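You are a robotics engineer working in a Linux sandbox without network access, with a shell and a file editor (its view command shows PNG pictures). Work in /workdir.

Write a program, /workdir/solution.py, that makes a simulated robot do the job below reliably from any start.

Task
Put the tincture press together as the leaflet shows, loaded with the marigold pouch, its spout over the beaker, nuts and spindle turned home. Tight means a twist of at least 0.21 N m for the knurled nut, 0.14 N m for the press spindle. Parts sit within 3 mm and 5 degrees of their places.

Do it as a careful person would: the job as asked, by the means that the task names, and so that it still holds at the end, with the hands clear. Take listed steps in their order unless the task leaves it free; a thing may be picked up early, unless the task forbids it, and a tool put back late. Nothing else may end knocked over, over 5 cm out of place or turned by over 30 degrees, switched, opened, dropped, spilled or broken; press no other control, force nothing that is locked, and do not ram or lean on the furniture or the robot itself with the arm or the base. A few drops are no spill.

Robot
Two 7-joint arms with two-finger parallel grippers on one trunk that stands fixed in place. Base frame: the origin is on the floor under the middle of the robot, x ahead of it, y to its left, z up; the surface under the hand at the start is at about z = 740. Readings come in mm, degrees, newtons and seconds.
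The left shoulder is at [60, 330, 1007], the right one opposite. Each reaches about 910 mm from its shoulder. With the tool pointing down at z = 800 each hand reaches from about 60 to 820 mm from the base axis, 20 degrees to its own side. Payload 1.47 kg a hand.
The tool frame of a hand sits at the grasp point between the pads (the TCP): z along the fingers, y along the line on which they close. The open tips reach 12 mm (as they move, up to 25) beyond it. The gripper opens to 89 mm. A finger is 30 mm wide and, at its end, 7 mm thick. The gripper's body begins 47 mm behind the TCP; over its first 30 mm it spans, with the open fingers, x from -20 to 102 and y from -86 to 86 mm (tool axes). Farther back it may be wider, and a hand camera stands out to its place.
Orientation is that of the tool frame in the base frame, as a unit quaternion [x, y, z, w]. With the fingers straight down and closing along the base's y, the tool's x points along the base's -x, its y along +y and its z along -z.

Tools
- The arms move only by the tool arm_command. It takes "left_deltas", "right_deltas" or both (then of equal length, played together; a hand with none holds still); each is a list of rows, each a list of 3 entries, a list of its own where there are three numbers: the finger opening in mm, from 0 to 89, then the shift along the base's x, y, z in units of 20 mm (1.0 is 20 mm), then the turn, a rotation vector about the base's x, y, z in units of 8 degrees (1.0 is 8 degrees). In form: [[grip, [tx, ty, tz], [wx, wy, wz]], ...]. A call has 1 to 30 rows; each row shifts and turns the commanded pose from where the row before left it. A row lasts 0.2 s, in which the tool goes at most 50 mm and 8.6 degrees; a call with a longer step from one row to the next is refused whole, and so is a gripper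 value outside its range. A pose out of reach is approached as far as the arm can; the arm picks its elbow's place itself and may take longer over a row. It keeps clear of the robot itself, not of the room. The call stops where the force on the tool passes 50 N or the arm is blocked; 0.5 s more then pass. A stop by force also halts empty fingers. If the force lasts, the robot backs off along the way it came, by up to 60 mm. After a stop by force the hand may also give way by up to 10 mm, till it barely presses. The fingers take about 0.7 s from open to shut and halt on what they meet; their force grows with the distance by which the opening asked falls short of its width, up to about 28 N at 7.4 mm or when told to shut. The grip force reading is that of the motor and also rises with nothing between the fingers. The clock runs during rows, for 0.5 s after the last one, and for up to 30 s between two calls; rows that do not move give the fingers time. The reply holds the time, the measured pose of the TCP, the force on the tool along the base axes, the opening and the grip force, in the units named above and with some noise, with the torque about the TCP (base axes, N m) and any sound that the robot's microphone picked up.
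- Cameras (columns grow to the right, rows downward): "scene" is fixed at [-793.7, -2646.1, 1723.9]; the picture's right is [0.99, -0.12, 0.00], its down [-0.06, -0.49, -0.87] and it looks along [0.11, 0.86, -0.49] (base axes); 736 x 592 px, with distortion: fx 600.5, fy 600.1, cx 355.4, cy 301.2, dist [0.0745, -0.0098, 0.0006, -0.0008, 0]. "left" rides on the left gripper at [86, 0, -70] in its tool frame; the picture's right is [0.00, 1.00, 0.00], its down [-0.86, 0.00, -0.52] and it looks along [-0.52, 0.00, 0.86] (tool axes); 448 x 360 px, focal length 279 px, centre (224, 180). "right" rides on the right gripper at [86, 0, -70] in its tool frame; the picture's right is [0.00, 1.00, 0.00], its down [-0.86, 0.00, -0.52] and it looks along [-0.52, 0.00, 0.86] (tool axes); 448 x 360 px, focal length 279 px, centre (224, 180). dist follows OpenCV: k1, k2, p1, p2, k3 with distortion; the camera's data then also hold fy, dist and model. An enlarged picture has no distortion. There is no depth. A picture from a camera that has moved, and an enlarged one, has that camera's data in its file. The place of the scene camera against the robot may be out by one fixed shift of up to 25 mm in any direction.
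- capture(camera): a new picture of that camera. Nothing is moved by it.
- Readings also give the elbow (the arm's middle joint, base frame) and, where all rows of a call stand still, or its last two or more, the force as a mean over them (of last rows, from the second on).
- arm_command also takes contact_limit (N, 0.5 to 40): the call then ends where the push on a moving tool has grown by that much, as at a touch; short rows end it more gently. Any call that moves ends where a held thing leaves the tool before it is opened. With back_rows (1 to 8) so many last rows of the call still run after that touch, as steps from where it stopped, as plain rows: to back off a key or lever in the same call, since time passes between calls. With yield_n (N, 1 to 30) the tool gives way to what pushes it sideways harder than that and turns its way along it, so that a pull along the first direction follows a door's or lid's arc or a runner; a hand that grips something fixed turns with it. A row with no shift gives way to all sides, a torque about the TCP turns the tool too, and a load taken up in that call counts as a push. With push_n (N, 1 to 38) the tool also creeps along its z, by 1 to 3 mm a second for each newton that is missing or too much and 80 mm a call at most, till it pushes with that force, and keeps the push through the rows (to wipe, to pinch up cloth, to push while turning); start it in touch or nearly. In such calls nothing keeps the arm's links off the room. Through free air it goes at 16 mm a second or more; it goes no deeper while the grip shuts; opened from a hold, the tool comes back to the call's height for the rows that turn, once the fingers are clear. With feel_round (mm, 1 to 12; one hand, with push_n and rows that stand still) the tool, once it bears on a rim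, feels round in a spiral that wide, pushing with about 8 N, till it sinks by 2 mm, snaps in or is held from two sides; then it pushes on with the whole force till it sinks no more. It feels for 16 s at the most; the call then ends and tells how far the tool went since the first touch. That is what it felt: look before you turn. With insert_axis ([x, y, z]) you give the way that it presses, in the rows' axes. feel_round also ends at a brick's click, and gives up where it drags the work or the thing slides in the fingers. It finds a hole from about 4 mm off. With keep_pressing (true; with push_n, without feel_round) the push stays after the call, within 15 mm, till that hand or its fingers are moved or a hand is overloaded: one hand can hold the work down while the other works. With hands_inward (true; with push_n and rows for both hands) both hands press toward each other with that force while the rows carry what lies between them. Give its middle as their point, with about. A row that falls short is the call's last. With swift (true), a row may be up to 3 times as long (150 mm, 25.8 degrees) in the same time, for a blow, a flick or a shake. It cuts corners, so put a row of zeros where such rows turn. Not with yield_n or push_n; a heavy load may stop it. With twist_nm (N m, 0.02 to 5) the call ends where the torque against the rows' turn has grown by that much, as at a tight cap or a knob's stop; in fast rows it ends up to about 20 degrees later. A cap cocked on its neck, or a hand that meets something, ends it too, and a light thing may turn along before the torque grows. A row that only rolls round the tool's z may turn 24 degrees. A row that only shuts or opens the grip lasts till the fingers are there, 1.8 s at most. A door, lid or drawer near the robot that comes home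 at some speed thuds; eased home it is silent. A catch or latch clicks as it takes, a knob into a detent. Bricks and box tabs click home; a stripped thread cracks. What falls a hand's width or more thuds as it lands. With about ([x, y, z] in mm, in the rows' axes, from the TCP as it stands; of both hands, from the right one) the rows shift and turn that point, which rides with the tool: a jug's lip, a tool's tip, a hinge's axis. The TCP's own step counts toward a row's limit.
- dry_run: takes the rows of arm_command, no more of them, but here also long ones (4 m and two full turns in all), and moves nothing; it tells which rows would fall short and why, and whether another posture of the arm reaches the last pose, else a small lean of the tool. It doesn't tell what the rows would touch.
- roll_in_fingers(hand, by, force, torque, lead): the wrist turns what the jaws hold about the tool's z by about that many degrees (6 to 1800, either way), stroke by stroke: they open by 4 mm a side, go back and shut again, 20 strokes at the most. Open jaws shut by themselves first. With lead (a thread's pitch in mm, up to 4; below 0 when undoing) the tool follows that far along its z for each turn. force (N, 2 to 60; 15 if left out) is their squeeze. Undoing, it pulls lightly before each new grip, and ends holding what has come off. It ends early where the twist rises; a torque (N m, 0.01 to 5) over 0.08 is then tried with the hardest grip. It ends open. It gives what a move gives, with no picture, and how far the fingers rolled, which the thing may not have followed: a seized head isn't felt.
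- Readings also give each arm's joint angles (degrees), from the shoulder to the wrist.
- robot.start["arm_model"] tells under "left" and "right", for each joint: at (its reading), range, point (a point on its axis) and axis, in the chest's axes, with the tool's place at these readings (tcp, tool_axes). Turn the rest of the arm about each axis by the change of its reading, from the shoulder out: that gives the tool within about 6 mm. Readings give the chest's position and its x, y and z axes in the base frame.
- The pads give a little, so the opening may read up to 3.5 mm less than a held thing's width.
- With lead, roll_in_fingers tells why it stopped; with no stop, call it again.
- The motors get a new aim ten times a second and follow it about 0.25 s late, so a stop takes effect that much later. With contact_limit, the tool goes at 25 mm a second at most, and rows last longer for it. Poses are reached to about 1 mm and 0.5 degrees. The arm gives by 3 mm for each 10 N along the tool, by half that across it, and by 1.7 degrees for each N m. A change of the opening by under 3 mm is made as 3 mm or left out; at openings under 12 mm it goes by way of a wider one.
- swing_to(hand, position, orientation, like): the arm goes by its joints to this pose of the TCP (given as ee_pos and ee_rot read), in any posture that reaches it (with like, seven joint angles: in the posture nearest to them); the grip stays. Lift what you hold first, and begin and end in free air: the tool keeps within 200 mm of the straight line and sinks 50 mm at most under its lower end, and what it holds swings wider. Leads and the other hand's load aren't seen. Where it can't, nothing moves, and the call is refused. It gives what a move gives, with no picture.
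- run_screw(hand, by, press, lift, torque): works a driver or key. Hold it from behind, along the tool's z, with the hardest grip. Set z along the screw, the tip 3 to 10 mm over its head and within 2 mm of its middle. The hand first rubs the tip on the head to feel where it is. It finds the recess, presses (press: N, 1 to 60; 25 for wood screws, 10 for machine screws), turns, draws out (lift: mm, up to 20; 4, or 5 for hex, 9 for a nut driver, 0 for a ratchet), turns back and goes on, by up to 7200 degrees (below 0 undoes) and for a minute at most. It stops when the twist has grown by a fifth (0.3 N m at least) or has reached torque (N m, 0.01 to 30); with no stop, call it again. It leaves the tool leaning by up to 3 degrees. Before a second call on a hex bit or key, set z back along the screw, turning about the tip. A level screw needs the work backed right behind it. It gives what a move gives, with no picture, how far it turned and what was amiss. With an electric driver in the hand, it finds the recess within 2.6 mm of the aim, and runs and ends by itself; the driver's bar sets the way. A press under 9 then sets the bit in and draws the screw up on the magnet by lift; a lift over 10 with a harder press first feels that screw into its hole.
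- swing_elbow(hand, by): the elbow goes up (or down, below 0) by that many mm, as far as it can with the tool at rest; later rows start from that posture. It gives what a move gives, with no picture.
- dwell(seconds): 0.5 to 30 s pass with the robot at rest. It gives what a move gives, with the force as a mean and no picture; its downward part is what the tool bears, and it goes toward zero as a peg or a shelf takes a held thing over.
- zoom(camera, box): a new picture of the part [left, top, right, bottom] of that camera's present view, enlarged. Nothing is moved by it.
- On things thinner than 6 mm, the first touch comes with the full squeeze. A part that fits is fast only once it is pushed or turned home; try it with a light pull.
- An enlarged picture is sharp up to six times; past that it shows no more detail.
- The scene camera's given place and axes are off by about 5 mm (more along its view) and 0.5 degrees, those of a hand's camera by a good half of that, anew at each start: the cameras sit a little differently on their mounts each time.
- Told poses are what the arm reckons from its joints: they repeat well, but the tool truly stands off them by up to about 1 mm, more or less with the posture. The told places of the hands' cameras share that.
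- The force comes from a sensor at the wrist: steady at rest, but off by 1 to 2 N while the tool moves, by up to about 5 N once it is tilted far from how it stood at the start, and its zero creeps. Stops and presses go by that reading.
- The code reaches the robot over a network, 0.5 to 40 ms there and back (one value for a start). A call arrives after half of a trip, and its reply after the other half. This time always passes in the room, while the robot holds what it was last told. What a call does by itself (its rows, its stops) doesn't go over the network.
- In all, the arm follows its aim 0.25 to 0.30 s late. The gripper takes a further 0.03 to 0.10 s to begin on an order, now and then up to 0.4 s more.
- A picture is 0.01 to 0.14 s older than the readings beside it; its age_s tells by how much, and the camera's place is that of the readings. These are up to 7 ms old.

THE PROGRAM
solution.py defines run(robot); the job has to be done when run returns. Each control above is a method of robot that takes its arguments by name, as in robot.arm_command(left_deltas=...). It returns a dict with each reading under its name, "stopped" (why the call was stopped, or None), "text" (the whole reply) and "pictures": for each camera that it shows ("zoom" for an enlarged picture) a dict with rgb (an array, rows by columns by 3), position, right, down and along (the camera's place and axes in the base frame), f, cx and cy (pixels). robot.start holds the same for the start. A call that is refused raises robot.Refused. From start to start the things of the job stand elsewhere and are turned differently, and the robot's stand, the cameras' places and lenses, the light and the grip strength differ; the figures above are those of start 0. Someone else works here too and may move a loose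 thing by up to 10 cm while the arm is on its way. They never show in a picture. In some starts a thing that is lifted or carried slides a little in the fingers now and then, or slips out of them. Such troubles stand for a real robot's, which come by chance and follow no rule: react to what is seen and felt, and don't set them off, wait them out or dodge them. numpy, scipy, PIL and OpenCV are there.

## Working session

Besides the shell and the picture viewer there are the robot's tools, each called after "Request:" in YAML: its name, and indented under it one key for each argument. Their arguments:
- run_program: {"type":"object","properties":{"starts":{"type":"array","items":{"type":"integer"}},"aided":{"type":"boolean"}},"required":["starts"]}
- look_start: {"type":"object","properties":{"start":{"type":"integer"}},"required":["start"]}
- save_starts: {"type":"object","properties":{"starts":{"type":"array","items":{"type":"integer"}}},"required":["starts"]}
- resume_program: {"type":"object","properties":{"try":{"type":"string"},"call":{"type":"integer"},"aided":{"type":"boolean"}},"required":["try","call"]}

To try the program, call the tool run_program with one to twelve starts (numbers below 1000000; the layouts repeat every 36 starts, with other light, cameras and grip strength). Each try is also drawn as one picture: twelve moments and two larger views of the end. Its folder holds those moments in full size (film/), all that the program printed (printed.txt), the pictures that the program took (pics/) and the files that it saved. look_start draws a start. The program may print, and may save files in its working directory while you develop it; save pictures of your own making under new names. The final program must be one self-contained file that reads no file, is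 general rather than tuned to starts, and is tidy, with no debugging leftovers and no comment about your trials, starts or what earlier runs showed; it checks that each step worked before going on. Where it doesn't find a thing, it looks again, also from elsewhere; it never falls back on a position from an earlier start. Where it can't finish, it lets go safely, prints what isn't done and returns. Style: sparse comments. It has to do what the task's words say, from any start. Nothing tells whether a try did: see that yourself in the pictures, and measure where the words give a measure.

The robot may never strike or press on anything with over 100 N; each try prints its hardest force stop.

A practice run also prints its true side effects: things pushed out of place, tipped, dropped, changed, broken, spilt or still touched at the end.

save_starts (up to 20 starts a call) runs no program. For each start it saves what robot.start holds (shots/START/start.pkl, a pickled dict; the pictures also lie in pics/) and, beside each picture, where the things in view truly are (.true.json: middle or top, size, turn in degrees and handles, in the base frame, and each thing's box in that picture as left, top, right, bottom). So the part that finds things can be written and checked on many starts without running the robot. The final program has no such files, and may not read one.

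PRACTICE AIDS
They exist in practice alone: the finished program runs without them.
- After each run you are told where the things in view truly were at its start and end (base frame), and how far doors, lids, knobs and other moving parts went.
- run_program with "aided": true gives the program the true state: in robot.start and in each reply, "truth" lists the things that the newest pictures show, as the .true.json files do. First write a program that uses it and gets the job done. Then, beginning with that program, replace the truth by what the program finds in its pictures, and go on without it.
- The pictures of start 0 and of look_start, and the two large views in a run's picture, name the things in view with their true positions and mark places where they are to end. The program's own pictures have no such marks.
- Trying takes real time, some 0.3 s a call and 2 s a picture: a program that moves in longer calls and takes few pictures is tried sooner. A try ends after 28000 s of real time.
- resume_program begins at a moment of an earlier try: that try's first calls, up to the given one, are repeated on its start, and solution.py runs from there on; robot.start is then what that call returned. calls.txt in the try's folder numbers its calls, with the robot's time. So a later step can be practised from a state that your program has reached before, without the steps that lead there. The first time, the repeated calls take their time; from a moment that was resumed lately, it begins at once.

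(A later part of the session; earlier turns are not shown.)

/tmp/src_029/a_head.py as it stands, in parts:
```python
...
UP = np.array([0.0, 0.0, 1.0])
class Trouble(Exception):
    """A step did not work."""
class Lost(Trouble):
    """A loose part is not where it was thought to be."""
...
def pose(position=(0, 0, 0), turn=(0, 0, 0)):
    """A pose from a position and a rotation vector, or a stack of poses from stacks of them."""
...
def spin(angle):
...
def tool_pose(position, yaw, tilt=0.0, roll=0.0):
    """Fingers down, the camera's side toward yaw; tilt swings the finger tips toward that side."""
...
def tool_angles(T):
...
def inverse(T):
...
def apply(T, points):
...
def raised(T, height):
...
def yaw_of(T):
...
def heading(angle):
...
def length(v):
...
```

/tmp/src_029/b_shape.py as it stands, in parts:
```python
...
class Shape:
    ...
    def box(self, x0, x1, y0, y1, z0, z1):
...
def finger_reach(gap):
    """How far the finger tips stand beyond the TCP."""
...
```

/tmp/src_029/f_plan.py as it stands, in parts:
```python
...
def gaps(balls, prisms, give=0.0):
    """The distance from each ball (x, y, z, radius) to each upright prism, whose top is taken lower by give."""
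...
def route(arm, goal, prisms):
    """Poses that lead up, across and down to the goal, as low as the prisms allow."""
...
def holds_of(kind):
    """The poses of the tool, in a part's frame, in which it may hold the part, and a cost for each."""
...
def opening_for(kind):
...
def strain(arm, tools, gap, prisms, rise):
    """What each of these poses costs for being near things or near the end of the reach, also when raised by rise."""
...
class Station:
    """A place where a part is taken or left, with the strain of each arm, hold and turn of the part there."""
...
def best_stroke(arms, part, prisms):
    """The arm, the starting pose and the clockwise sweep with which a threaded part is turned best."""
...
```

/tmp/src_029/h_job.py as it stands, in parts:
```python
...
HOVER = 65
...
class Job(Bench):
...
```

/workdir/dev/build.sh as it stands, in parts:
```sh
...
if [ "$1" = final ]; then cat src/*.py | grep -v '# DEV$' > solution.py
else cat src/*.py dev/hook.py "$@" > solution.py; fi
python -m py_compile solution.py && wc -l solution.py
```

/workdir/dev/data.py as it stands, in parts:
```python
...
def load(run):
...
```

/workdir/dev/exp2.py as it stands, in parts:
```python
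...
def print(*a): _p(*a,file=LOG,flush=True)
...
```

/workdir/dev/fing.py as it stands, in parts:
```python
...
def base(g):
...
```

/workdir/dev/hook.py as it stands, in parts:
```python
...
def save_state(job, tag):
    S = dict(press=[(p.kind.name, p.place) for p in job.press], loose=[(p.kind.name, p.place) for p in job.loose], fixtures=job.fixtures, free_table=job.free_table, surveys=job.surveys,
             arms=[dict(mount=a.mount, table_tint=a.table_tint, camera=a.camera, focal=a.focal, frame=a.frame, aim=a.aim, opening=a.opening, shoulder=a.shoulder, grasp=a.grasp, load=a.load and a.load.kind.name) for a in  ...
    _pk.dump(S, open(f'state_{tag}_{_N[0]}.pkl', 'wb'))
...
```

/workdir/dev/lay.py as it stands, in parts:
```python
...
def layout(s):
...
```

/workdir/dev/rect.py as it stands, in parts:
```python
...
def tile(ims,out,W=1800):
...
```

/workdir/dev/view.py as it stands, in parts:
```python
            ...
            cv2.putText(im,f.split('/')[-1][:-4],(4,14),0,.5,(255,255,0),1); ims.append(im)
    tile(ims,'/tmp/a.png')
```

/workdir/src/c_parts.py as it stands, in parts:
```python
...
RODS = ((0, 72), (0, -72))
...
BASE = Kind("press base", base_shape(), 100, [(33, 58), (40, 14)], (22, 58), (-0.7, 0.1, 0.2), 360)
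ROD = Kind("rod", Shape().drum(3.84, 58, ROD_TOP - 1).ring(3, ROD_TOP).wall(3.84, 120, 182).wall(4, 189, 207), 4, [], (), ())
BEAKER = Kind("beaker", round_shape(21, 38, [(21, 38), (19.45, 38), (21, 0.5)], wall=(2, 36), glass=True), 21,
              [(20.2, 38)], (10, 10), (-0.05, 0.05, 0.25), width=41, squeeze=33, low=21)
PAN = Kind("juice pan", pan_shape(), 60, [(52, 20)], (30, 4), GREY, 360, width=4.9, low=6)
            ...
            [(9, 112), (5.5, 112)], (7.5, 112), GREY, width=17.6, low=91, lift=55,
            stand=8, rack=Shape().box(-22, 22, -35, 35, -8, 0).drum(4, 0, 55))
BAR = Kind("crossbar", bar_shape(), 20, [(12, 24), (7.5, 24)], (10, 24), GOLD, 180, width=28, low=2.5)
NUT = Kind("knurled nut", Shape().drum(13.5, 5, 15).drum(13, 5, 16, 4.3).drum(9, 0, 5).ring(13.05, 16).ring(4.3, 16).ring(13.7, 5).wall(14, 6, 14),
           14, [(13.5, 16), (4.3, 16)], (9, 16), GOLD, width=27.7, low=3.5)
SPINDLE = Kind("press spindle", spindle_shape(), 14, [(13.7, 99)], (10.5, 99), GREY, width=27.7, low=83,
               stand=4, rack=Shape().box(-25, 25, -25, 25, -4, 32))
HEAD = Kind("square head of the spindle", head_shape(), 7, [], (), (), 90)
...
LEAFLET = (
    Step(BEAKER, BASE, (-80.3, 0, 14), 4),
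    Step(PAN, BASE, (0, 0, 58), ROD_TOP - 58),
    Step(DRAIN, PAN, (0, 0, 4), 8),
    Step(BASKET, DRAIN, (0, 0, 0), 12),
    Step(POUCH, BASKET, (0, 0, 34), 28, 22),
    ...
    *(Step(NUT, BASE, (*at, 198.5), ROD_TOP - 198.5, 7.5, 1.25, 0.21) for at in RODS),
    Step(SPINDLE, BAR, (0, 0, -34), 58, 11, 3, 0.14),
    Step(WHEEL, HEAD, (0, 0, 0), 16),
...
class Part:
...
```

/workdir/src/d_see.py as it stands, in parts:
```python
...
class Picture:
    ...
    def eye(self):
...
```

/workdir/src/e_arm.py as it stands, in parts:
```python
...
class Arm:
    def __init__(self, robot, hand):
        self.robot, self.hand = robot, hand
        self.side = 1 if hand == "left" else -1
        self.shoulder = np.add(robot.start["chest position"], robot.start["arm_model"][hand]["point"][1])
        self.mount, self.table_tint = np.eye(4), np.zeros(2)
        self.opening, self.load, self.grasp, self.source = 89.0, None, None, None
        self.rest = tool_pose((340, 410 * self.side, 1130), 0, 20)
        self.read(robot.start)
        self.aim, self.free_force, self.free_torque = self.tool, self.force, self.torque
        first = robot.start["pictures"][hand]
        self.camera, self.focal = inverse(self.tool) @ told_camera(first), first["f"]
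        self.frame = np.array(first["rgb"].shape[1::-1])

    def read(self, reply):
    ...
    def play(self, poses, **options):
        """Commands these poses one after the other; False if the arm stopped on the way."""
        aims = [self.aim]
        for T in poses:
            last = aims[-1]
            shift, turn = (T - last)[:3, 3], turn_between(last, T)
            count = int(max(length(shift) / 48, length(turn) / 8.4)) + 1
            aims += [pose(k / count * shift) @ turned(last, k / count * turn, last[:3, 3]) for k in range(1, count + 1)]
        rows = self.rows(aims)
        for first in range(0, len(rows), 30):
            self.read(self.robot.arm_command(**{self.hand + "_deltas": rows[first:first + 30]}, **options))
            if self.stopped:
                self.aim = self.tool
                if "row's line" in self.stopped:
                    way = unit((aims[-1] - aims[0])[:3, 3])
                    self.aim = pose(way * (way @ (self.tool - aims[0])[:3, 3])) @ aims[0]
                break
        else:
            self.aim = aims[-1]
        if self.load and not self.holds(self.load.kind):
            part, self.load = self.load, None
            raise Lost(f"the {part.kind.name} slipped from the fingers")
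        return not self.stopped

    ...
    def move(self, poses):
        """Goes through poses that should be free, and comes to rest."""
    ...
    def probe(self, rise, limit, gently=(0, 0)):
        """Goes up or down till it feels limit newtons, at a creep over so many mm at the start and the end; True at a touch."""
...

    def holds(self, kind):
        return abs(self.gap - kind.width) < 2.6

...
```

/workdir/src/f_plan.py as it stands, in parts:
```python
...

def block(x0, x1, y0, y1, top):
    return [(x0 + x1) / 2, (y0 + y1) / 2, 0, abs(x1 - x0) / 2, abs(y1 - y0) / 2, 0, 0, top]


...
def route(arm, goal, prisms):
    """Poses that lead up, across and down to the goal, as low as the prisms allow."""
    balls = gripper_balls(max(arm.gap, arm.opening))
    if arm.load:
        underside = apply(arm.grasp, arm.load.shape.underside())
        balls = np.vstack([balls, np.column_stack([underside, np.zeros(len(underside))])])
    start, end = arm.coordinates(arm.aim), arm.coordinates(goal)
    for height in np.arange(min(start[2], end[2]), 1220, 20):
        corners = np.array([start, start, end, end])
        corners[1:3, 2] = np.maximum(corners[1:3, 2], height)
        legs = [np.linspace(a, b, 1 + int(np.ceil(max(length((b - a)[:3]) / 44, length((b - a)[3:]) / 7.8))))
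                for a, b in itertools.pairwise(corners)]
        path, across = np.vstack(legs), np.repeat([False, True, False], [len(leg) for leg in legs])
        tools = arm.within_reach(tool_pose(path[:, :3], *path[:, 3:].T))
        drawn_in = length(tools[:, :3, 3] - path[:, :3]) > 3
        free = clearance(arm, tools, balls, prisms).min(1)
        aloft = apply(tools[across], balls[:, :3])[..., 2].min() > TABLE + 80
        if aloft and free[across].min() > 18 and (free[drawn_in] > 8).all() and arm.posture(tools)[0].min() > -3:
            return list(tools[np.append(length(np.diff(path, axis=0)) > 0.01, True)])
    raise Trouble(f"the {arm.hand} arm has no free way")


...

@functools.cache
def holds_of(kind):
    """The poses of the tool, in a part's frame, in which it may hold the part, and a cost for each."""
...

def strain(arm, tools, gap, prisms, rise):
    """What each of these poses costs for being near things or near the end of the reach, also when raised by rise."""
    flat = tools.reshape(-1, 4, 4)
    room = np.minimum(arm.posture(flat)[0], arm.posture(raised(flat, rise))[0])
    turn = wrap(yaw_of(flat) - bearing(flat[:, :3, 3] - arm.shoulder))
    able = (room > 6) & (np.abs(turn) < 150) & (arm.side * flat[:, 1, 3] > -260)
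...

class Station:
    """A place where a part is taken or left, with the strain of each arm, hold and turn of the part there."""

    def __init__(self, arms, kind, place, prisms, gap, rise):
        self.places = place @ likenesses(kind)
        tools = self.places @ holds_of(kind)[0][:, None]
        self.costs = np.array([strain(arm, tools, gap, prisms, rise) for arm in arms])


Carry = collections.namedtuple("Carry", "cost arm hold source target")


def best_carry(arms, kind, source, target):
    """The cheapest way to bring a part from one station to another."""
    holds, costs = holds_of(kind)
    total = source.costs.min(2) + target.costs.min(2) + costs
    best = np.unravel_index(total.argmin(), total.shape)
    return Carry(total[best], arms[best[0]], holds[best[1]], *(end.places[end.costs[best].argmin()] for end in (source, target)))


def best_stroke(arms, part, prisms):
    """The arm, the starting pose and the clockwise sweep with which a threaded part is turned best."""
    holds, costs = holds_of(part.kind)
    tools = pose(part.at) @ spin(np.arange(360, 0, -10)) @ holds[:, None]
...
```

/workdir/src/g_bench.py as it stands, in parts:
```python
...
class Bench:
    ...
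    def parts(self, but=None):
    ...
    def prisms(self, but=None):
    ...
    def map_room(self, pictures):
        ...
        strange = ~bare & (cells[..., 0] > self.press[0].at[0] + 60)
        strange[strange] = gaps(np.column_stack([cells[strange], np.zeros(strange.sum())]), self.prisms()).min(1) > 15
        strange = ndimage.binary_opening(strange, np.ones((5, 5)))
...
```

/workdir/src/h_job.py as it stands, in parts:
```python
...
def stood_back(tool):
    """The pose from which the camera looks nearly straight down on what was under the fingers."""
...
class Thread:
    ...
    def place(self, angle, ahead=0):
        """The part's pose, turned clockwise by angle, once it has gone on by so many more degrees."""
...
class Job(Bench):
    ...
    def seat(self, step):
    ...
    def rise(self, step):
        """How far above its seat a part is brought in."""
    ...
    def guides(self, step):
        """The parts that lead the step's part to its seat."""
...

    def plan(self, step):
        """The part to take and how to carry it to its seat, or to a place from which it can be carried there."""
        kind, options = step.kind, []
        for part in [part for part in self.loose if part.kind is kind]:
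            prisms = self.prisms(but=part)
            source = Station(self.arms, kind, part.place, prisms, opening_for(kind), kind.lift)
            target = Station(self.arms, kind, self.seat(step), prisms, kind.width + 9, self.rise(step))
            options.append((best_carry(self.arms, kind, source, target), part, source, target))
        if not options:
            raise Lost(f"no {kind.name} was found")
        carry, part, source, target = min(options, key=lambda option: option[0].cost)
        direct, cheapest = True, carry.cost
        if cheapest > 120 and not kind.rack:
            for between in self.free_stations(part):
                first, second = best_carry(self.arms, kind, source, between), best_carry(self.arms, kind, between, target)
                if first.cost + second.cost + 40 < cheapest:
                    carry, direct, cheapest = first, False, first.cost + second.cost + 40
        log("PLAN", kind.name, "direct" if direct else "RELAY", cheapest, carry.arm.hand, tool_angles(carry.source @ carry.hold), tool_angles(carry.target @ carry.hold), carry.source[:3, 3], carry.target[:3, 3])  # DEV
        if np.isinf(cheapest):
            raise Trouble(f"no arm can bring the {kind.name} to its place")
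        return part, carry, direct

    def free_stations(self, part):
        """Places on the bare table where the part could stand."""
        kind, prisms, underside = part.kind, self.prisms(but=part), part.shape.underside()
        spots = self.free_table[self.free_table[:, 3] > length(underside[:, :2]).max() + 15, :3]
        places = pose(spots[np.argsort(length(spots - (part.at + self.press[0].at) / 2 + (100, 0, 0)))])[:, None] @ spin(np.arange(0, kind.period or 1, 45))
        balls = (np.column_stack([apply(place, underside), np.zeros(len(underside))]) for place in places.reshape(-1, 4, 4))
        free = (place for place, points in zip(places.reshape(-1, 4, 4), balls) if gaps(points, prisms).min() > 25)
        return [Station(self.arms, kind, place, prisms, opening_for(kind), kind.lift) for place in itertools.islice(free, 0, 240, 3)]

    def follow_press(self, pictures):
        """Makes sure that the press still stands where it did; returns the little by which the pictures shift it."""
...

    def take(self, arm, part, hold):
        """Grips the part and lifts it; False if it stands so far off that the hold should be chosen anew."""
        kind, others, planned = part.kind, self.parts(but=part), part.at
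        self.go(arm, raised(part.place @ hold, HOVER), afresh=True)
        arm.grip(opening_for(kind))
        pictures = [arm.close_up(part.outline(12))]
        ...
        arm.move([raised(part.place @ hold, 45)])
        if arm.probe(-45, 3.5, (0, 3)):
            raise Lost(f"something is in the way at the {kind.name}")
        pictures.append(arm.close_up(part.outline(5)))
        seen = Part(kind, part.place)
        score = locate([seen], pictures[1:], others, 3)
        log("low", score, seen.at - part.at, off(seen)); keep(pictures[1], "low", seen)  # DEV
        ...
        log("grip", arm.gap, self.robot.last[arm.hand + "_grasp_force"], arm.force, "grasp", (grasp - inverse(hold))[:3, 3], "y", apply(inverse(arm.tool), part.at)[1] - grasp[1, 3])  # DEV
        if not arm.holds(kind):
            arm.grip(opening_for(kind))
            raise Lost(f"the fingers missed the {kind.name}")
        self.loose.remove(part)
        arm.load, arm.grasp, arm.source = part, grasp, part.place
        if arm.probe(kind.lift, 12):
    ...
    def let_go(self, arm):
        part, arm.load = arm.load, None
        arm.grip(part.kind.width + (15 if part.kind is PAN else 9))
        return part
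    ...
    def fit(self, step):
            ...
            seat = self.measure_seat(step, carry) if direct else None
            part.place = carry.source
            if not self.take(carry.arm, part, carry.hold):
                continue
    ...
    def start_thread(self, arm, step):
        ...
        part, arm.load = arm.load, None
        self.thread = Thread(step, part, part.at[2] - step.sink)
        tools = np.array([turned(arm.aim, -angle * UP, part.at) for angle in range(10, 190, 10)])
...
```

```bash
cd /workdir; sed -i 's/Thread(step, part, part.at\[2\] - step.sink)/Thread(step, part, self.seat(step)[2, 3] - step.sink)/' src/h_job.py; sed -i 's/Step(SPINDLE, BAR, (0, 0, -34), 58, 11, 3, 0.14)/Step(SPINDLE, BAR, (0, 0, -34), 58, 11.8, 3, 0.14)/' src/c_parts.py; cd dev; grep -n "def truth_parts" -A16 *.py | cut -c1-220; python - <<'E'
from lay import *
import pickle
for x in layout(2): print(x['name'],x['centre'],x['size'],x['yaw'])
np.set_printoptions(suppress=True,precision=0,linewidth=170)
import glob
for r in (72,73,75,76,77,78):
    S=pickle.load(open(glob.glob(f'/workdir/runs/029_start{r}/state_0_*')[0],'rb')); F=S['free_table']; F=F[F[:,3]>0]
    print(r,S['press'][0][1][:2,3],F.min(0),F.max(0),len(S['fixtures']), S['fixtures'][-2:,1]); 
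f=S['fixtures']; print(np.c_[f[:,0]-f[:,3],f[:,1],f[:,7]][7::4].T)
E
```

```text
data.py:7:def truth_parts(s):
data.py-8-    out=[]; L=layout(s%36); K={k.name:k for k in STOCK}
data.py-9-    for t in L:
data.py-10-        k=K.get(NAME.get(t['name'],t['name']))
data.py-11-        if not k or k is BASE: continue
data.py-12-        at=np.array([*t['centre'][:2],t['foot_top_z'][0]]); yaw=t['yaw']
data.py-13-        if k is PAN: yaw+=90; at=at+10.3*heading(yaw)
data.py-14-        if k is BAR: yaw+=90
data.py-15-        out.append(Part(k,pose(at,yaw*UP)))
data.py-16-        if k is SPINDLE: out.append(Part(BASE,pose((at[0]-30,at[1]+300,740))))
data.py-17-    return out
data.py-18-def rods_of(base): return [Part(ROD,base.place@pose((*at,0))) for at in RODS]
data.py-19-def load(run):
data.py-20-    D={}
data.py-21-    for h in('left','right'):
data.py-22-        a=FakeArm(h); D[h]=dict(arm=a,F=[kept(f,a) for f in sorted(glob.glob(f'{run}/{h}_f*.pkl'))],S=[kept(f,a) for f in sorted(glob.glob(f'{run}/{h}_s*.pkl'))],V=[kept(f,a) for f in sorted(glob.glob(f'{run}/
data.py-23-    return D
small beaker [502.0, -93.0, 759.0] [42.0, 42.0, 38.0] 104.0
juice pan [574.0, 269.0, 750.0] [168.0, 125.0, 20.0] -14.0
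drain plate [843.0, -86.0, 746.0] [52.0, 52.0, 12.0] -37.0
press basket [522.0, 42.0, 771.0] [58.0, 58.0, 62.0] -83.0
marigold pouch [769.0, 346.0, 761.0] [50.0, 48.0, 42.0] -152.0
pressing plate [779.0, 201.0, 752.0] [52.0, 52.0, 24.0] -157.0
spacer tube [738.0, -205.0, 804.0] [18.0, 18.0, 112.0] -90.0
spacer tube [738.0, -260.0, 804.0] [18.0, 18.0, 112.0] -90.0
crossbar [836.0, -251.0, 752.0] [176.0, 28.0, 24.0] 108.0
handwheel [631.0, -268.0, 750.0] [78.0, 78.0, 20.0] 105.0
knurled nut [760.0, -401.0, 748.0] [28.0, 28.0, 16.0] 165.0
knurled nut [473.0, -231.0, 748.0] [28.0, 28.0, 16.0] -130.0
press spindle [738.0, -330.0, 802.0] [28.0, 28.0, 116.0] -90.0
72 [558. -80.] [ 300. -700.  740.    5.] [940. 540. 740. 275.] 152 [ 594. -599.]
73 [558. -29.] [ 300. -660.  740.    5.] [940. 580. 740. 245.] 134 [ 590. -671.]
75 [658. -30.] [ 420. -660.  740.    5.] [1020.  620.  740.  270.] 152 [ 590. -610.]
76 [509.  70.] [ 260. -540.  740.    5.] [900. 700. 740. 263.] 134 [ 755. -590.]
77 [608.  70.] [ 380. -580.  740.    5.] [1020.  700.  740.  275.] 134 [ 721. -590.]
78 [557. -30.] [ 300. -660.  740.    5.] [940. 580. 740. 280.] 152 [ 590. -610.]
[[ 680.  940.  925.  925.  910. 1040. 1040.  875.  875.  875.  870.  870.  870.  870.  870.  870.  865.  865.  865.  865.  865.  865. 1080. 1080. 1080. 1080. 1080.
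  1080. 1080. 1080. 1080.  910.  915. 1040.  680.  680.  300.]
 [-688. -628. -568. -508. -448. -388. -328. -298. -268. -238. -208. -178. -148. -118.  -88.  -58.  -28.    2.   32.   62.   92.  122.  152.  182.  212.  242.  272.
   302.  332.  362.  392.  452.  512.  572.  632.  692. -610.]
 [1030. 1030. 1030. 1030. 1030. 1030. 1030. 1030. 1030. 1030. 1030. 1030. 1030. 1030. 1030. 1030. 1030. 1030. 1030. 1030. 1030. 1030. 1030. 1030. 1030. 1030. 1030.
  1030. 1030. 1030. 1030. 1030. 1030. 1030. 1030. 1030. 1000.]]
```

```bash
cd /workdir/dev; cat > t5.py <<'E'
from lib import *
from lay import layout
import types,time
K={s.kind.name:s.kind for s in LEAFLET}; K['small beaker']=BEAKER
def truth_parts(s):
    out=[]
    for t in layout(s%36):
        k=K.get(t['name'])
        if not k: continue
        at=np.array([*t['centre'][:2],t['foot_top_z'][0]]); yaw=t['yaw']*bool(k.period)
        if k is PAN: yaw+=90; at=at+10.3*heading(yaw)
        if k is BAR: yaw+=90
        out.append(Part(k,pose(at,yaw*UP)))
        if k is SPINDLE: base=Part(BASE,pose((at[0]-30,at[1]+300,740)))
    return base,out
S=pickle.load(open(glob.glob('/workdir/runs/029_start78/state_0_*')[0],'rb'))
def make(s):
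    job=Job(types.SimpleNamespace(start=pickle.load(open(f'/workdir/shots/{s%36}/start.pkl','rb'))))
    base,job.loose=truth_parts(s); job.press=[base]+[Part(ROD,base.place@pose((*at,0))) for at in RODS]
    d=base.at[:2]-(558,-30); job.fixtures=S['fixtures'].copy(); job.fixtures[1:,:2]+=d; job.free_table=S['free_table'].copy(); job.free_table[:,:2]+=d
    for i,side in ((-2,1),(-1,-1)): job.fixtures[i,1]=side*(50+max(540,*(side*p.at[1]+160 for p in job.parts())))
    job.fixtures[1:4]=np.vstack([p.kind.rack.prisms(pose(p.at)) for p in job.loose if p.kind.rack])[:3] if 0 else job.fixtures[1:4]
    for a in job.arms: a.aim=a.rest
    return job
def hop(job,arm,goal):
    arm.aim=route(arm,goal,job.prisms())[-1]
if __name__=='__main__':
  for s in range(int(sys.argv[1]),int(sys.argv[2])):
    job=make(s); line=f'{s:2d} {job.press[0].at[:2].astype(int)} '; t0=time.process_time(); cost=[0]
    log=lambda *a: cost.__setitem__(0,a[3]) if a[0]=='PLAN' else None
    for st in LEAFLET:
        k=st.kind
        if st.onto is HEAD: job.press.append(Part(HEAD,raised(job.press[-1].place,99)@spin(20)))
        try:
            for _ in range(3):
                part,c,direct=job.plan(st); arm=c.arm; arm.gap=arm.opening=opening_for(k)
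                if cost[0]>60 or not direct: line+=f"{k.name.split()[-1][:4]} {arm.hand[0]}{tool_angles(c.hold)[1]:.0f}:{cost[0]:.0f}{'' if direct else ' RELAY'+str(c.target[:2,3].astype(int))} "
                for a in job.arms: a.aim=a.rest
                if direct:
                    over=raised(c.target,job.rise(st))@c.hold; g=job.guides(st)
                    for stand in ([stood_back(over)] if len(g)==1 else [stood_back(pose((r.at-over[:3,3])*(1,1,0))@over) for r in g]): hop(job,arm,stand)
                    hop(job,arm,raised(c.target,st.depth+25)@c.hold)
                hop(job,arm,raised(c.source@c.hold,HOVER))
                job.loose.remove(part); arm.load,arm.grasp=part,inverse(c.hold); arm.gap=arm.opening=k.width; arm.aim=raised(c.source@c.hold,k.lift)
                if direct: hop(job,arm,stood_back(over)); hop(job,arm,over)
                else: hop(job,arm,raised(c.target,k.lift)@c.hold)
                arm.load=None; part.place=raised(c.target,-st.sink*direct); (job.press if direct else job.loose).append(part)
                if direct: break
            if st.pitch:
                a,start,sweep=best_stroke(job.arms,part,job.prisms(but=part))
                if sweep<100: line+=f'sweep {k.name[-3:]} {a.hand[0]}{sweep} '
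                a.aim=a.rest; hop(job,a,raised(start,35+st.sink))
        except Trouble as e:
            line+=f'!!! {k.name}: {e} '
            for a in job.arms: a.load=None
            job.press.append(Part(k,raised(job.seat(st),-st.sink)))
    print(line,f'{time.process_time()-t0:.0f}s',flush=True)
E
export OMP_NUM_THREADS=1; (python t5.py 0 18 > /tmp/o1 2>&1 & python t5.py 18 36 > /tmp/o2 2>&1; wait); cat /tmp/o1 /tmp/o2
```

```text
 0 [558 -80]  3s
 1 [558 -30]  3s
 2 [708 -30] pan l-0:0 RELAY[570 180] !!! crossbar: no arm can bring the crossbar to its place  3s
 3 [658 -30]  2s
 4 [508  70]  3s
 5 [608  70]  3s
 6 [558 -30]  3s
 7 [708 -30] pan l-0:0 RELAY[570 220]  3s
 8 [658 120] cros r-0:0 RELAY[ 520 -230]  3s
 9 [658  70]  2s
10 [708  20] !!! crossbar: no arm can bring the crossbar to its place  2s
11 [658 -80] !!! knurled nut: no arm can bring the knurled nut to its place  5s
12 [508  70]  3s
13 [608  20]  3s
14 [608 -30]  2s
15 [508  70]  3s
16 [658  70]  2s
17 [608  20]  3s
18 [658  20] pan l-0:0 RELAY[600 350]  3s
19 [558  20]  3s
20 [558 -80]  3s
21 [558  70]  3s
22 [658 120] !!! crossbar: no arm can bring the crossbar to its place  3s
23 [708  20]  2s
24 [458  20]  3s
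25 [708  20]  2s
26 [558 -80]  3s
27 [608 -30]  3s
28 [458  20]  3s
29 [608 120] !!! press basket: no press basket was found  2s
30 [658  70]  2s
31 [708 -80]  2s
32 [608 120]  2s
33 [608 120] !!! crossbar: no arm can bring the crossbar to its place  3s
34 [708 120]  2s
35 [658 -80]  2s
```

```bash
cd /workdir/dev; cat > t8.py <<'E'
from t5 import *
ims=[]
for s,kind in ((2,BAR),(10,BAR),(22,BAR),(33,BAR),(8,BAR),(11,NUT)):
    job=make(s); im=np.full((560,700,3),255,np.uint8)
    px=lambda p:(int(350-p[1]*.5),int(560-(p[0]-0)*.5))
    k=[st.kind for st in LEAFLET].index(kind)
    for st in LEAFLET[:k]:
        p=[p for p in job.loose if p.kind is st.kind][0]; job.loose.remove(p); p.place=raised(job.seat(st),-st.sink); job.press.append(p)
    for x,y,yaw,hx,hy,r,b,top in job.prisms():
        c=(150,150,150) if top>900 else (0,0,200)
        if r: cv2.circle(im,px((x,y)),int(r*.5),c,1)
        else: cv2.polylines(im,[np.array([px(p) for p in apply(pose((x,y,0),yaw*UP),[(hx,hy,0),(-hx,hy,0),(-hx,-hy,0),(hx,-hy,0)])])],True,c,1)
    for part in [p for p in job.loose if p.kind is kind]:
        pr=job.prisms(but=part); a=Station(job.arms,kind,part.place,pr,opening_for(kind),kind.lift); b=Station(job.arms,kind,job.seat(LEAFLET[k]),pr,kind.width+9,job.rise(LEAFLET[k]))
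        free=Station(job.arms,kind,part.place,pr[:1],opening_for(kind),kind.lift)
        print(s,part.at,round(yaw_of(part.place)),'src',a.costs.min((1,2)),'no obstacles',free.costs.min((1,2)),'tgt',b.costs.min((1,2)),'n',np.isfinite(a.costs).sum(),np.isfinite(b.costs).sum())
        print('   src tilts',sorted({round(tool_angles(holds_of(kind)[0][i])[1]) for i in np.argwhere(np.isfinite(a.costs))[:,1]}),'tgt',sorted({round(tool_angles(holds_of(kind)[0][i])[1]) for i in np.argwhere(np.isfinite(b.costs))[:,1]}), 'free st',len(job.free_stations(part)))
    cv2.putText(im,str(s),(5,20),0,.7,(0,0,0)); ims.append(im)
tile(ims,'/tmp/a.png')
E
OMP_NUM_THREADS=1 python t8.py
```

```text
2 [ 836. -251.  740.] -162 src [inf inf] no obstacles [inf inf] tgt [7.49 6.24] n 0 16
   src tilts [] tgt [25, 30, 36, 42] free st 80
10 [ 849. -253.  740.] -12 src [inf inf] no obstacles [inf inf] tgt [6.38 7.17] n 0 15
   src tilts [] tgt [25, 30, 36, 42] free st 80
22 [ 763. -156.  740.] -171 src [inf inf] no obstacles [inf inf] tgt [3.86 5.42] n 0 58
   src tilts [] tgt [-20, -10, 0, 5, 10, 15, 20, 25, 30, 36, 42] free st 80
33 [646. -12. 740.] -86 src [inf inf] no obstacles [1.99 1.83] tgt [3.19 3.7 ] n 0 86
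   src tilts [] tgt [-20, -10, 0, 5, 10, 15, 20, 25, 30, 36, 42] free st 80
8 [ 746. -281.  740.] 100 src [ inf 3.15] no obstacles [ inf 1.81] tgt [3.86 5.42] n 14 58
   src tilts [0, 5, 10, 15, 20] tgt [-20, -10, 0, 5, 10, 15, 20, 25, 30, 36, 42] free st 80
11 [ 459. -226.  740.] 0 src [2.5  2.22] no obstacles [1.97 1.18] tgt [5.05 5.12] n 458 267
   src tilts [-20, -10, 0, 5, 10, 15, 20, 25, 30, 36, 42] tgt [-20, -10, 5, 10, 15, 20, 25, 30, 36, 42] free st 80
11 [ 878. -250.  740.] 0 src [inf inf] no obstacles [ inf 5.27] tgt [5.05 5.12] n 0 267
   src tilts [] tgt [-20, -10, 5, 10, 15, 20, 25, 30, 36, 42] free st 79
```

View /tmp/a.png

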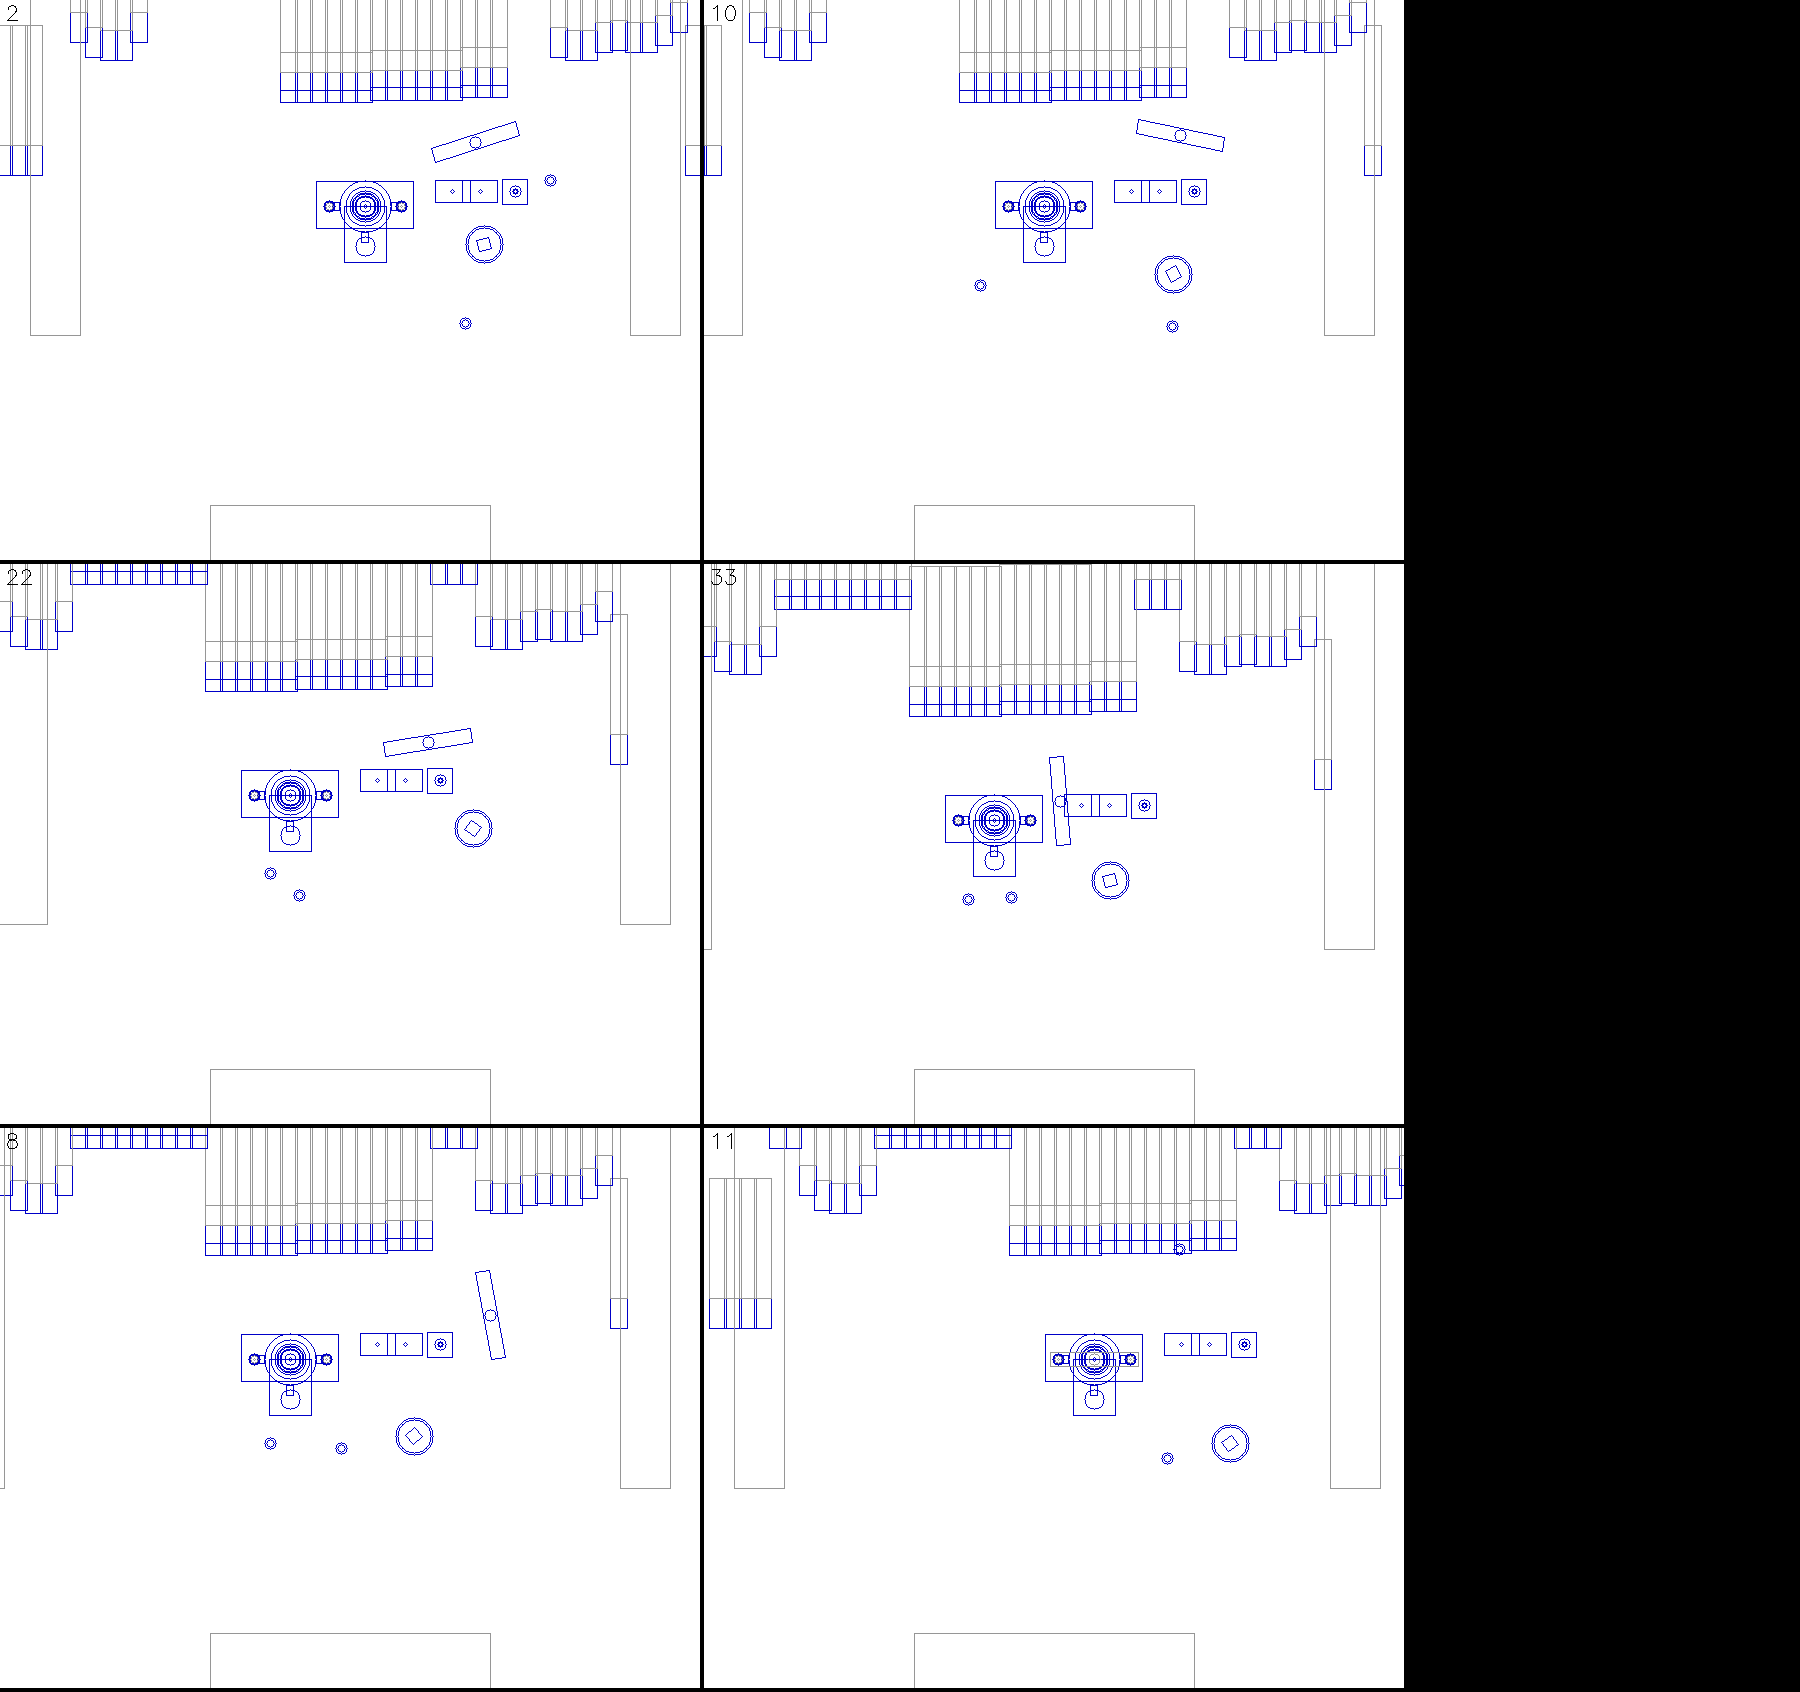

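```bash
cd /workdir; python - <<'E'
def sub(f,a,b,n=1):
    s=open(f).read(); assert s.count(a)>=1,(f,a); s=s.replace(a,b) if n==0 else s.replace(a,b,n); open(f,'w').write(s)
s=open('src/f_plan.py').read()
i=s.index('@functools.cache\ndef holds_of'); j=s.index('def strain(')
s=s[:i]+'''Grip = collections.namedtuple("Grip", "width holds costs")
TILTS = (-20, -10, 0, 5, 10, 15, 20, 25, 30, 36, 42)


def pinch(width, low, ways, tilts=TILTS, gain=4):
    """The poses of the tool, in a part's frame, that hold it about the axis of each way (a pose and its cost)."""
    holds, costs = [], []
    for tilt in tilts:
        # The pads' lower corner stays at the height low, and the axis crosses their end up to gain higher.
        inset = np.clip(gain / np.tan(np.radians(max(abs(tilt), 1))), gain + 1, 15) * (1 if tilt >= 0 else -1)
        hold = tool_pose((-inset, 0, low), 0, tilt) @ pose((15 * np.sign(inset), 0, -finger_reach(width)))
        holds += [way @ hold for way, _ in ways]
        costs += [cost + (tilt / 10) ** 2 * (2 if tilt < 0 else 1) for _, cost in ways]
    return Grip(width, np.array(holds), np.array(costs))


@functools.cache
def grips_of(kind):
    """The ways to grip a kind; only the first is sure enough to mount it."""
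    if kind is PAN:
        ways = [(spin(angle) @ pose((50.8, 0, 0)) @ spin(turn), 0) for angle in (0, 25, 50, 130, 150, -150, -130, -50, -25) for turn in (90, -90)]
        grip = pinch(kind.width, kind.low, ways, (-10, -5, 0, 5, 10, 15))
        return [grip._replace(costs=grip.costs + [abs(tool_angles(hold)[1]) for hold in grip.holds])]
    if kind is BAR:
        sides = [(pose((0, along, 0)) @ spin(90), abs(along) / 3) for along in (0, -25, 25)]
        return [pinch(kind.width, kind.low, sides), pinch(23.7, 17.3, [(spin(angle), 20) for angle in range(0, 180, 20)], gain=1.5)]
    return [pinch(kind.width, kind.low, [(np.eye(4), 0)])]


def likenesses(kind):
    """The turns that leave a part of this kind as it was."""
    return spin(np.arange(0, 360, kind.period or 10))


'''+s[j:]
i=s.index('class Station:'); j=s.index('def best_stroke')
s=s[:i]+'''class Station:
    """A place where a part is taken or left, with the strain of each arm, hold and turn of the part there."""

    def __init__(self, arms, kind, grip, place, prisms, play=PLAY, rise=None):
        self.arms, self.grip, self.places = arms, grip, place @ likenesses(kind)
        tools = self.places @ grip.holds[:, None]
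        self.costs = np.array([strain(arm, tools, grip.width + play, prisms, rise or kind.lift) for arm in arms])


Carry = collections.namedtuple("Carry", "cost arm width hold source target")


def best_carry(source, target):
    """The cheapest way to bring a part from one station to another."""
    total = source.costs.min(2) + target.costs.min(2) + source.grip.costs
    arm, hold = best = np.unravel_index(total.argmin(), total.shape)
    ends = [end.places[end.costs[best].argmin()] for end in (source, target)]
    return Carry(total[best], source.arms[arm], source.grip.width, source.grip.holds[hold], *ends)


'''+s[j:]
s=s.replace("holds, costs = holds_of(part.kind)","_, holds, costs = grips_of(part.kind)[0]").replace("TILTS = (","PLAY = 16  # by which the fingers are wider than a part when they come down round it\nTILTS = (")
open('src/f_plan.py','w').write(s)
s=open('src/h_job.py').read()
i=s.index('    def plan(self'); j=s.index('    def follow_press')
s=s[:i]+'''    def plan(self, step):
        """The part to take and how to carry it to its seat, or to a place from which it can be carried there."""
        kind, grips, options = step.kind, grips_of(step.kind), []
        for part in [part for part in self.loose if part.kind is kind]:
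            prisms = self.prisms(but=part)
            sources = [Station(self.arms, kind, grip, part.place, prisms) for grip in grips]
            target = Station(self.arms, kind, grips[0], self.seat(step), prisms, 9, self.rise(step))
            carry = best_carry(sources[0], target)
            options.append((carry.cost, part, carry, True))
            for place in self.free_places(part) if carry.cost > 120 and not kind.rack else []:
                between = [Station(self.arms, kind, grip, place, prisms) for grip in grips]
                carry = min(map(best_carry, sources, between), key=lambda carry: carry.cost)
                options.append((carry.cost + best_carry(between[0], target).cost + 40, part, carry, False))
        if not options:
            raise Lost(f"no {kind.name} was found")
        cost, part, carry, direct = min(options, key=lambda option: option[0])
        log("PLAN", kind.name, "direct" if direct else "RELAY", cost, carry.arm.hand, carry.width, tool_angles(carry.source @ carry.hold), tool_angles(carry.target @ carry.hold), carry.source[:3, 3], carry.target[:3, 3])  # DEV
        if np.isinf(cost):
            raise Trouble(f"no arm can bring the {kind.name} to its place")
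        return part, carry, direct

    def free_places(self, part):
        """Places on the bare table where the part could stand, not far from its way to the press."""
        prisms, underside = self.prisms(but=part), part.shape.underside()
        spots = self.free_table[self.free_table[:, 3] > length(underside[:, :2]).max() + 15, :3]
        spots = spots[np.argsort(length(spots - (part.at + self.press[0].at) / 2 + (100, 0, 0)))]
        places = (pose(spots)[:, None] @ spin(np.arange(0, part.kind.period or 1, 45))).reshape(-1, 4, 4)
        free = (place for place in places if gaps(as_balls(apply(place, underside)), prisms).min() > 25)
        return list(itertools.islice(free, 0, 240, 3))

'''+s[j:]
s=s.replace('''    def take(self, arm, part, hold):
        """Grips the part and lifts it; False if it stands so far off that the hold should be chosen anew."""
        kind, others, planned = part.kind, self.parts(but=part), part.at
''','''    def take(self, part, carry):
        """Grips the part and lifts it; False if it stands so far off that the hold should be chosen anew."""
        arm, hold, kind, others = carry.arm, carry.hold, part.kind, self.parts(but=part)
        part.place, planned = carry.source, carry.source[:3, 3]
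''')
s=s.replace("arm.grip(opening_for(kind))","arm.grip(carry.width + PLAY)")
s=s.replace('''        if arm.probe(-45, 3.5, (0, 3)):
            raise Lost(f"something is in the way at the {kind.name}")
''','''        if arm.probe(-45, 3.5, (0, 3)):
            if arm.tool[2, 3] > (part.place @ hold)[2, 3] + 2:
                raise Lost(f"something is in the way at the {kind.name}")
            arm.move([raised(arm.aim, 1)])
''')
s=s.replace("if not arm.holds(kind):\n            arm.grip(carry","if not arm.holds(carry.width):\n            arm.grip(carry").replace("if not arm.holds(kind):","if not arm.holds(kind.width):")
s=s.replace("arm.load, arm.grasp, arm.source = part, grasp, part.place","arm.load, arm.width, arm.grasp, arm.source = part, carry.width, grasp, part.place")
s=s.replace("arm.grip(part.kind.width + (15","arm.grip(arm.width + (15")
s=s.replace('''            part.place = carry.source
            if not self.take(carry.arm, part, carry.hold):''','''            if not self.take(part, carry):''')
open('src/h_job.py','w').write(s)
sub('src/e_arm.py','''    def holds(self, kind):
        return abs(self.gap - kind.width) < 2.6''','''    def holds(self, width):
        return abs(self.gap - width) < 2.6''')
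sub('src/e_arm.py','self.holds(self.load.kind)','self.holds(self.width)')
sub('src/e_arm.py','self.opening, self.load, self.grasp, self.source = 89.0, None, None, None','self.opening, self.load, self.width, self.grasp, self.source = 89.0, None, None, None, None')
sub('src/f_plan.py','''def block(''','''def as_balls(points):
    return np.column_stack([points, np.zeros(len(points))])


def block(''')
sub('src/f_plan.py','''        underside = apply(arm.grasp, arm.load.shape.underside())
        balls = np.vstack([balls, np.column_stack([underside, np.zeros(len(underside))])])''','''        balls = np.vstack([balls, as_balls(apply(arm.grasp, arm.load.shape.underside()))])''')
sub('src/g_bench.py','gaps(np.column_stack([cells[strange], np.zeros(strange.sum())]), self.prisms())','gaps(as_balls(cells[strange]), self.prisms())')
sub('src/c_parts.py','box(-22, 22, -35, 35, -8, 0)','box(-22, 22, -28, 28, -8, 0)')
sub('dev/t5.py','opening_for(k)','c.width+PLAY'); sub('dev/t5.py','arm.opening=k.width','arm.opening=c.width')
sub('dev/t5.py',"{arm.hand[0]}{tool_angles(c.hold)[1]:.0f}:","{arm.hand[0]}{tool_angles(c.hold)[1]:.0f} w{c.width}:")
sub('dev/t5.py',"    job.fixtures[1:4]=np.vstack([p.kind.rack.prisms(pose(p.at)) for p in job.loose if p.kind.rack])[:3] if 0 else job.fixtures[1:4]\n","    job.fixtures[1:6]=np.vstack([p.kind.rack.prisms(pose(p.at)) for p in job.loose if p.kind.rack])\n")
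sub('dev/hook.py',"grasp=a.grasp,","grasp=a.grasp, width=a.width, source=a.source,")
E
cd dev; export OMP_NUM_THREADS=1; (python t5.py 0 18 > /tmp/o1 2>&1 & python t5.py 18 36 > /tmp/o2 2>&1; wait); cat /tmp/o1 /tmp/o2 | grep -E ":|sweep|rror"
```

```text
 2 [708 -30] pan l-0 w4.9:0 RELAY[570 180] cros r25 w23.7:0 RELAY[570 180]  5s
 7 [708 -30] pan l-0 w4.9:0 RELAY[570 220]  3s
 8 [658 120] cros r-0 w28:0 RELAY[ 520 -230]  4s
10 [708  20] cros r25 w23.7:0 RELAY[ 650 -370]  4s
11 [658 -80] !!! knurled nut: no arm can bring the knurled nut to its place  7s
18 [658  20] pan l-0 w4.9:0 RELAY[600 350]  3s
22 [658 120] cros r10 w23.7:0 RELAY[ 520 -110]  5s
29 [608 120] !!! press basket: no press basket was found  2s
33 [608 120] cros l-0 w23.7:0 RELAY[670 450]  5s
```

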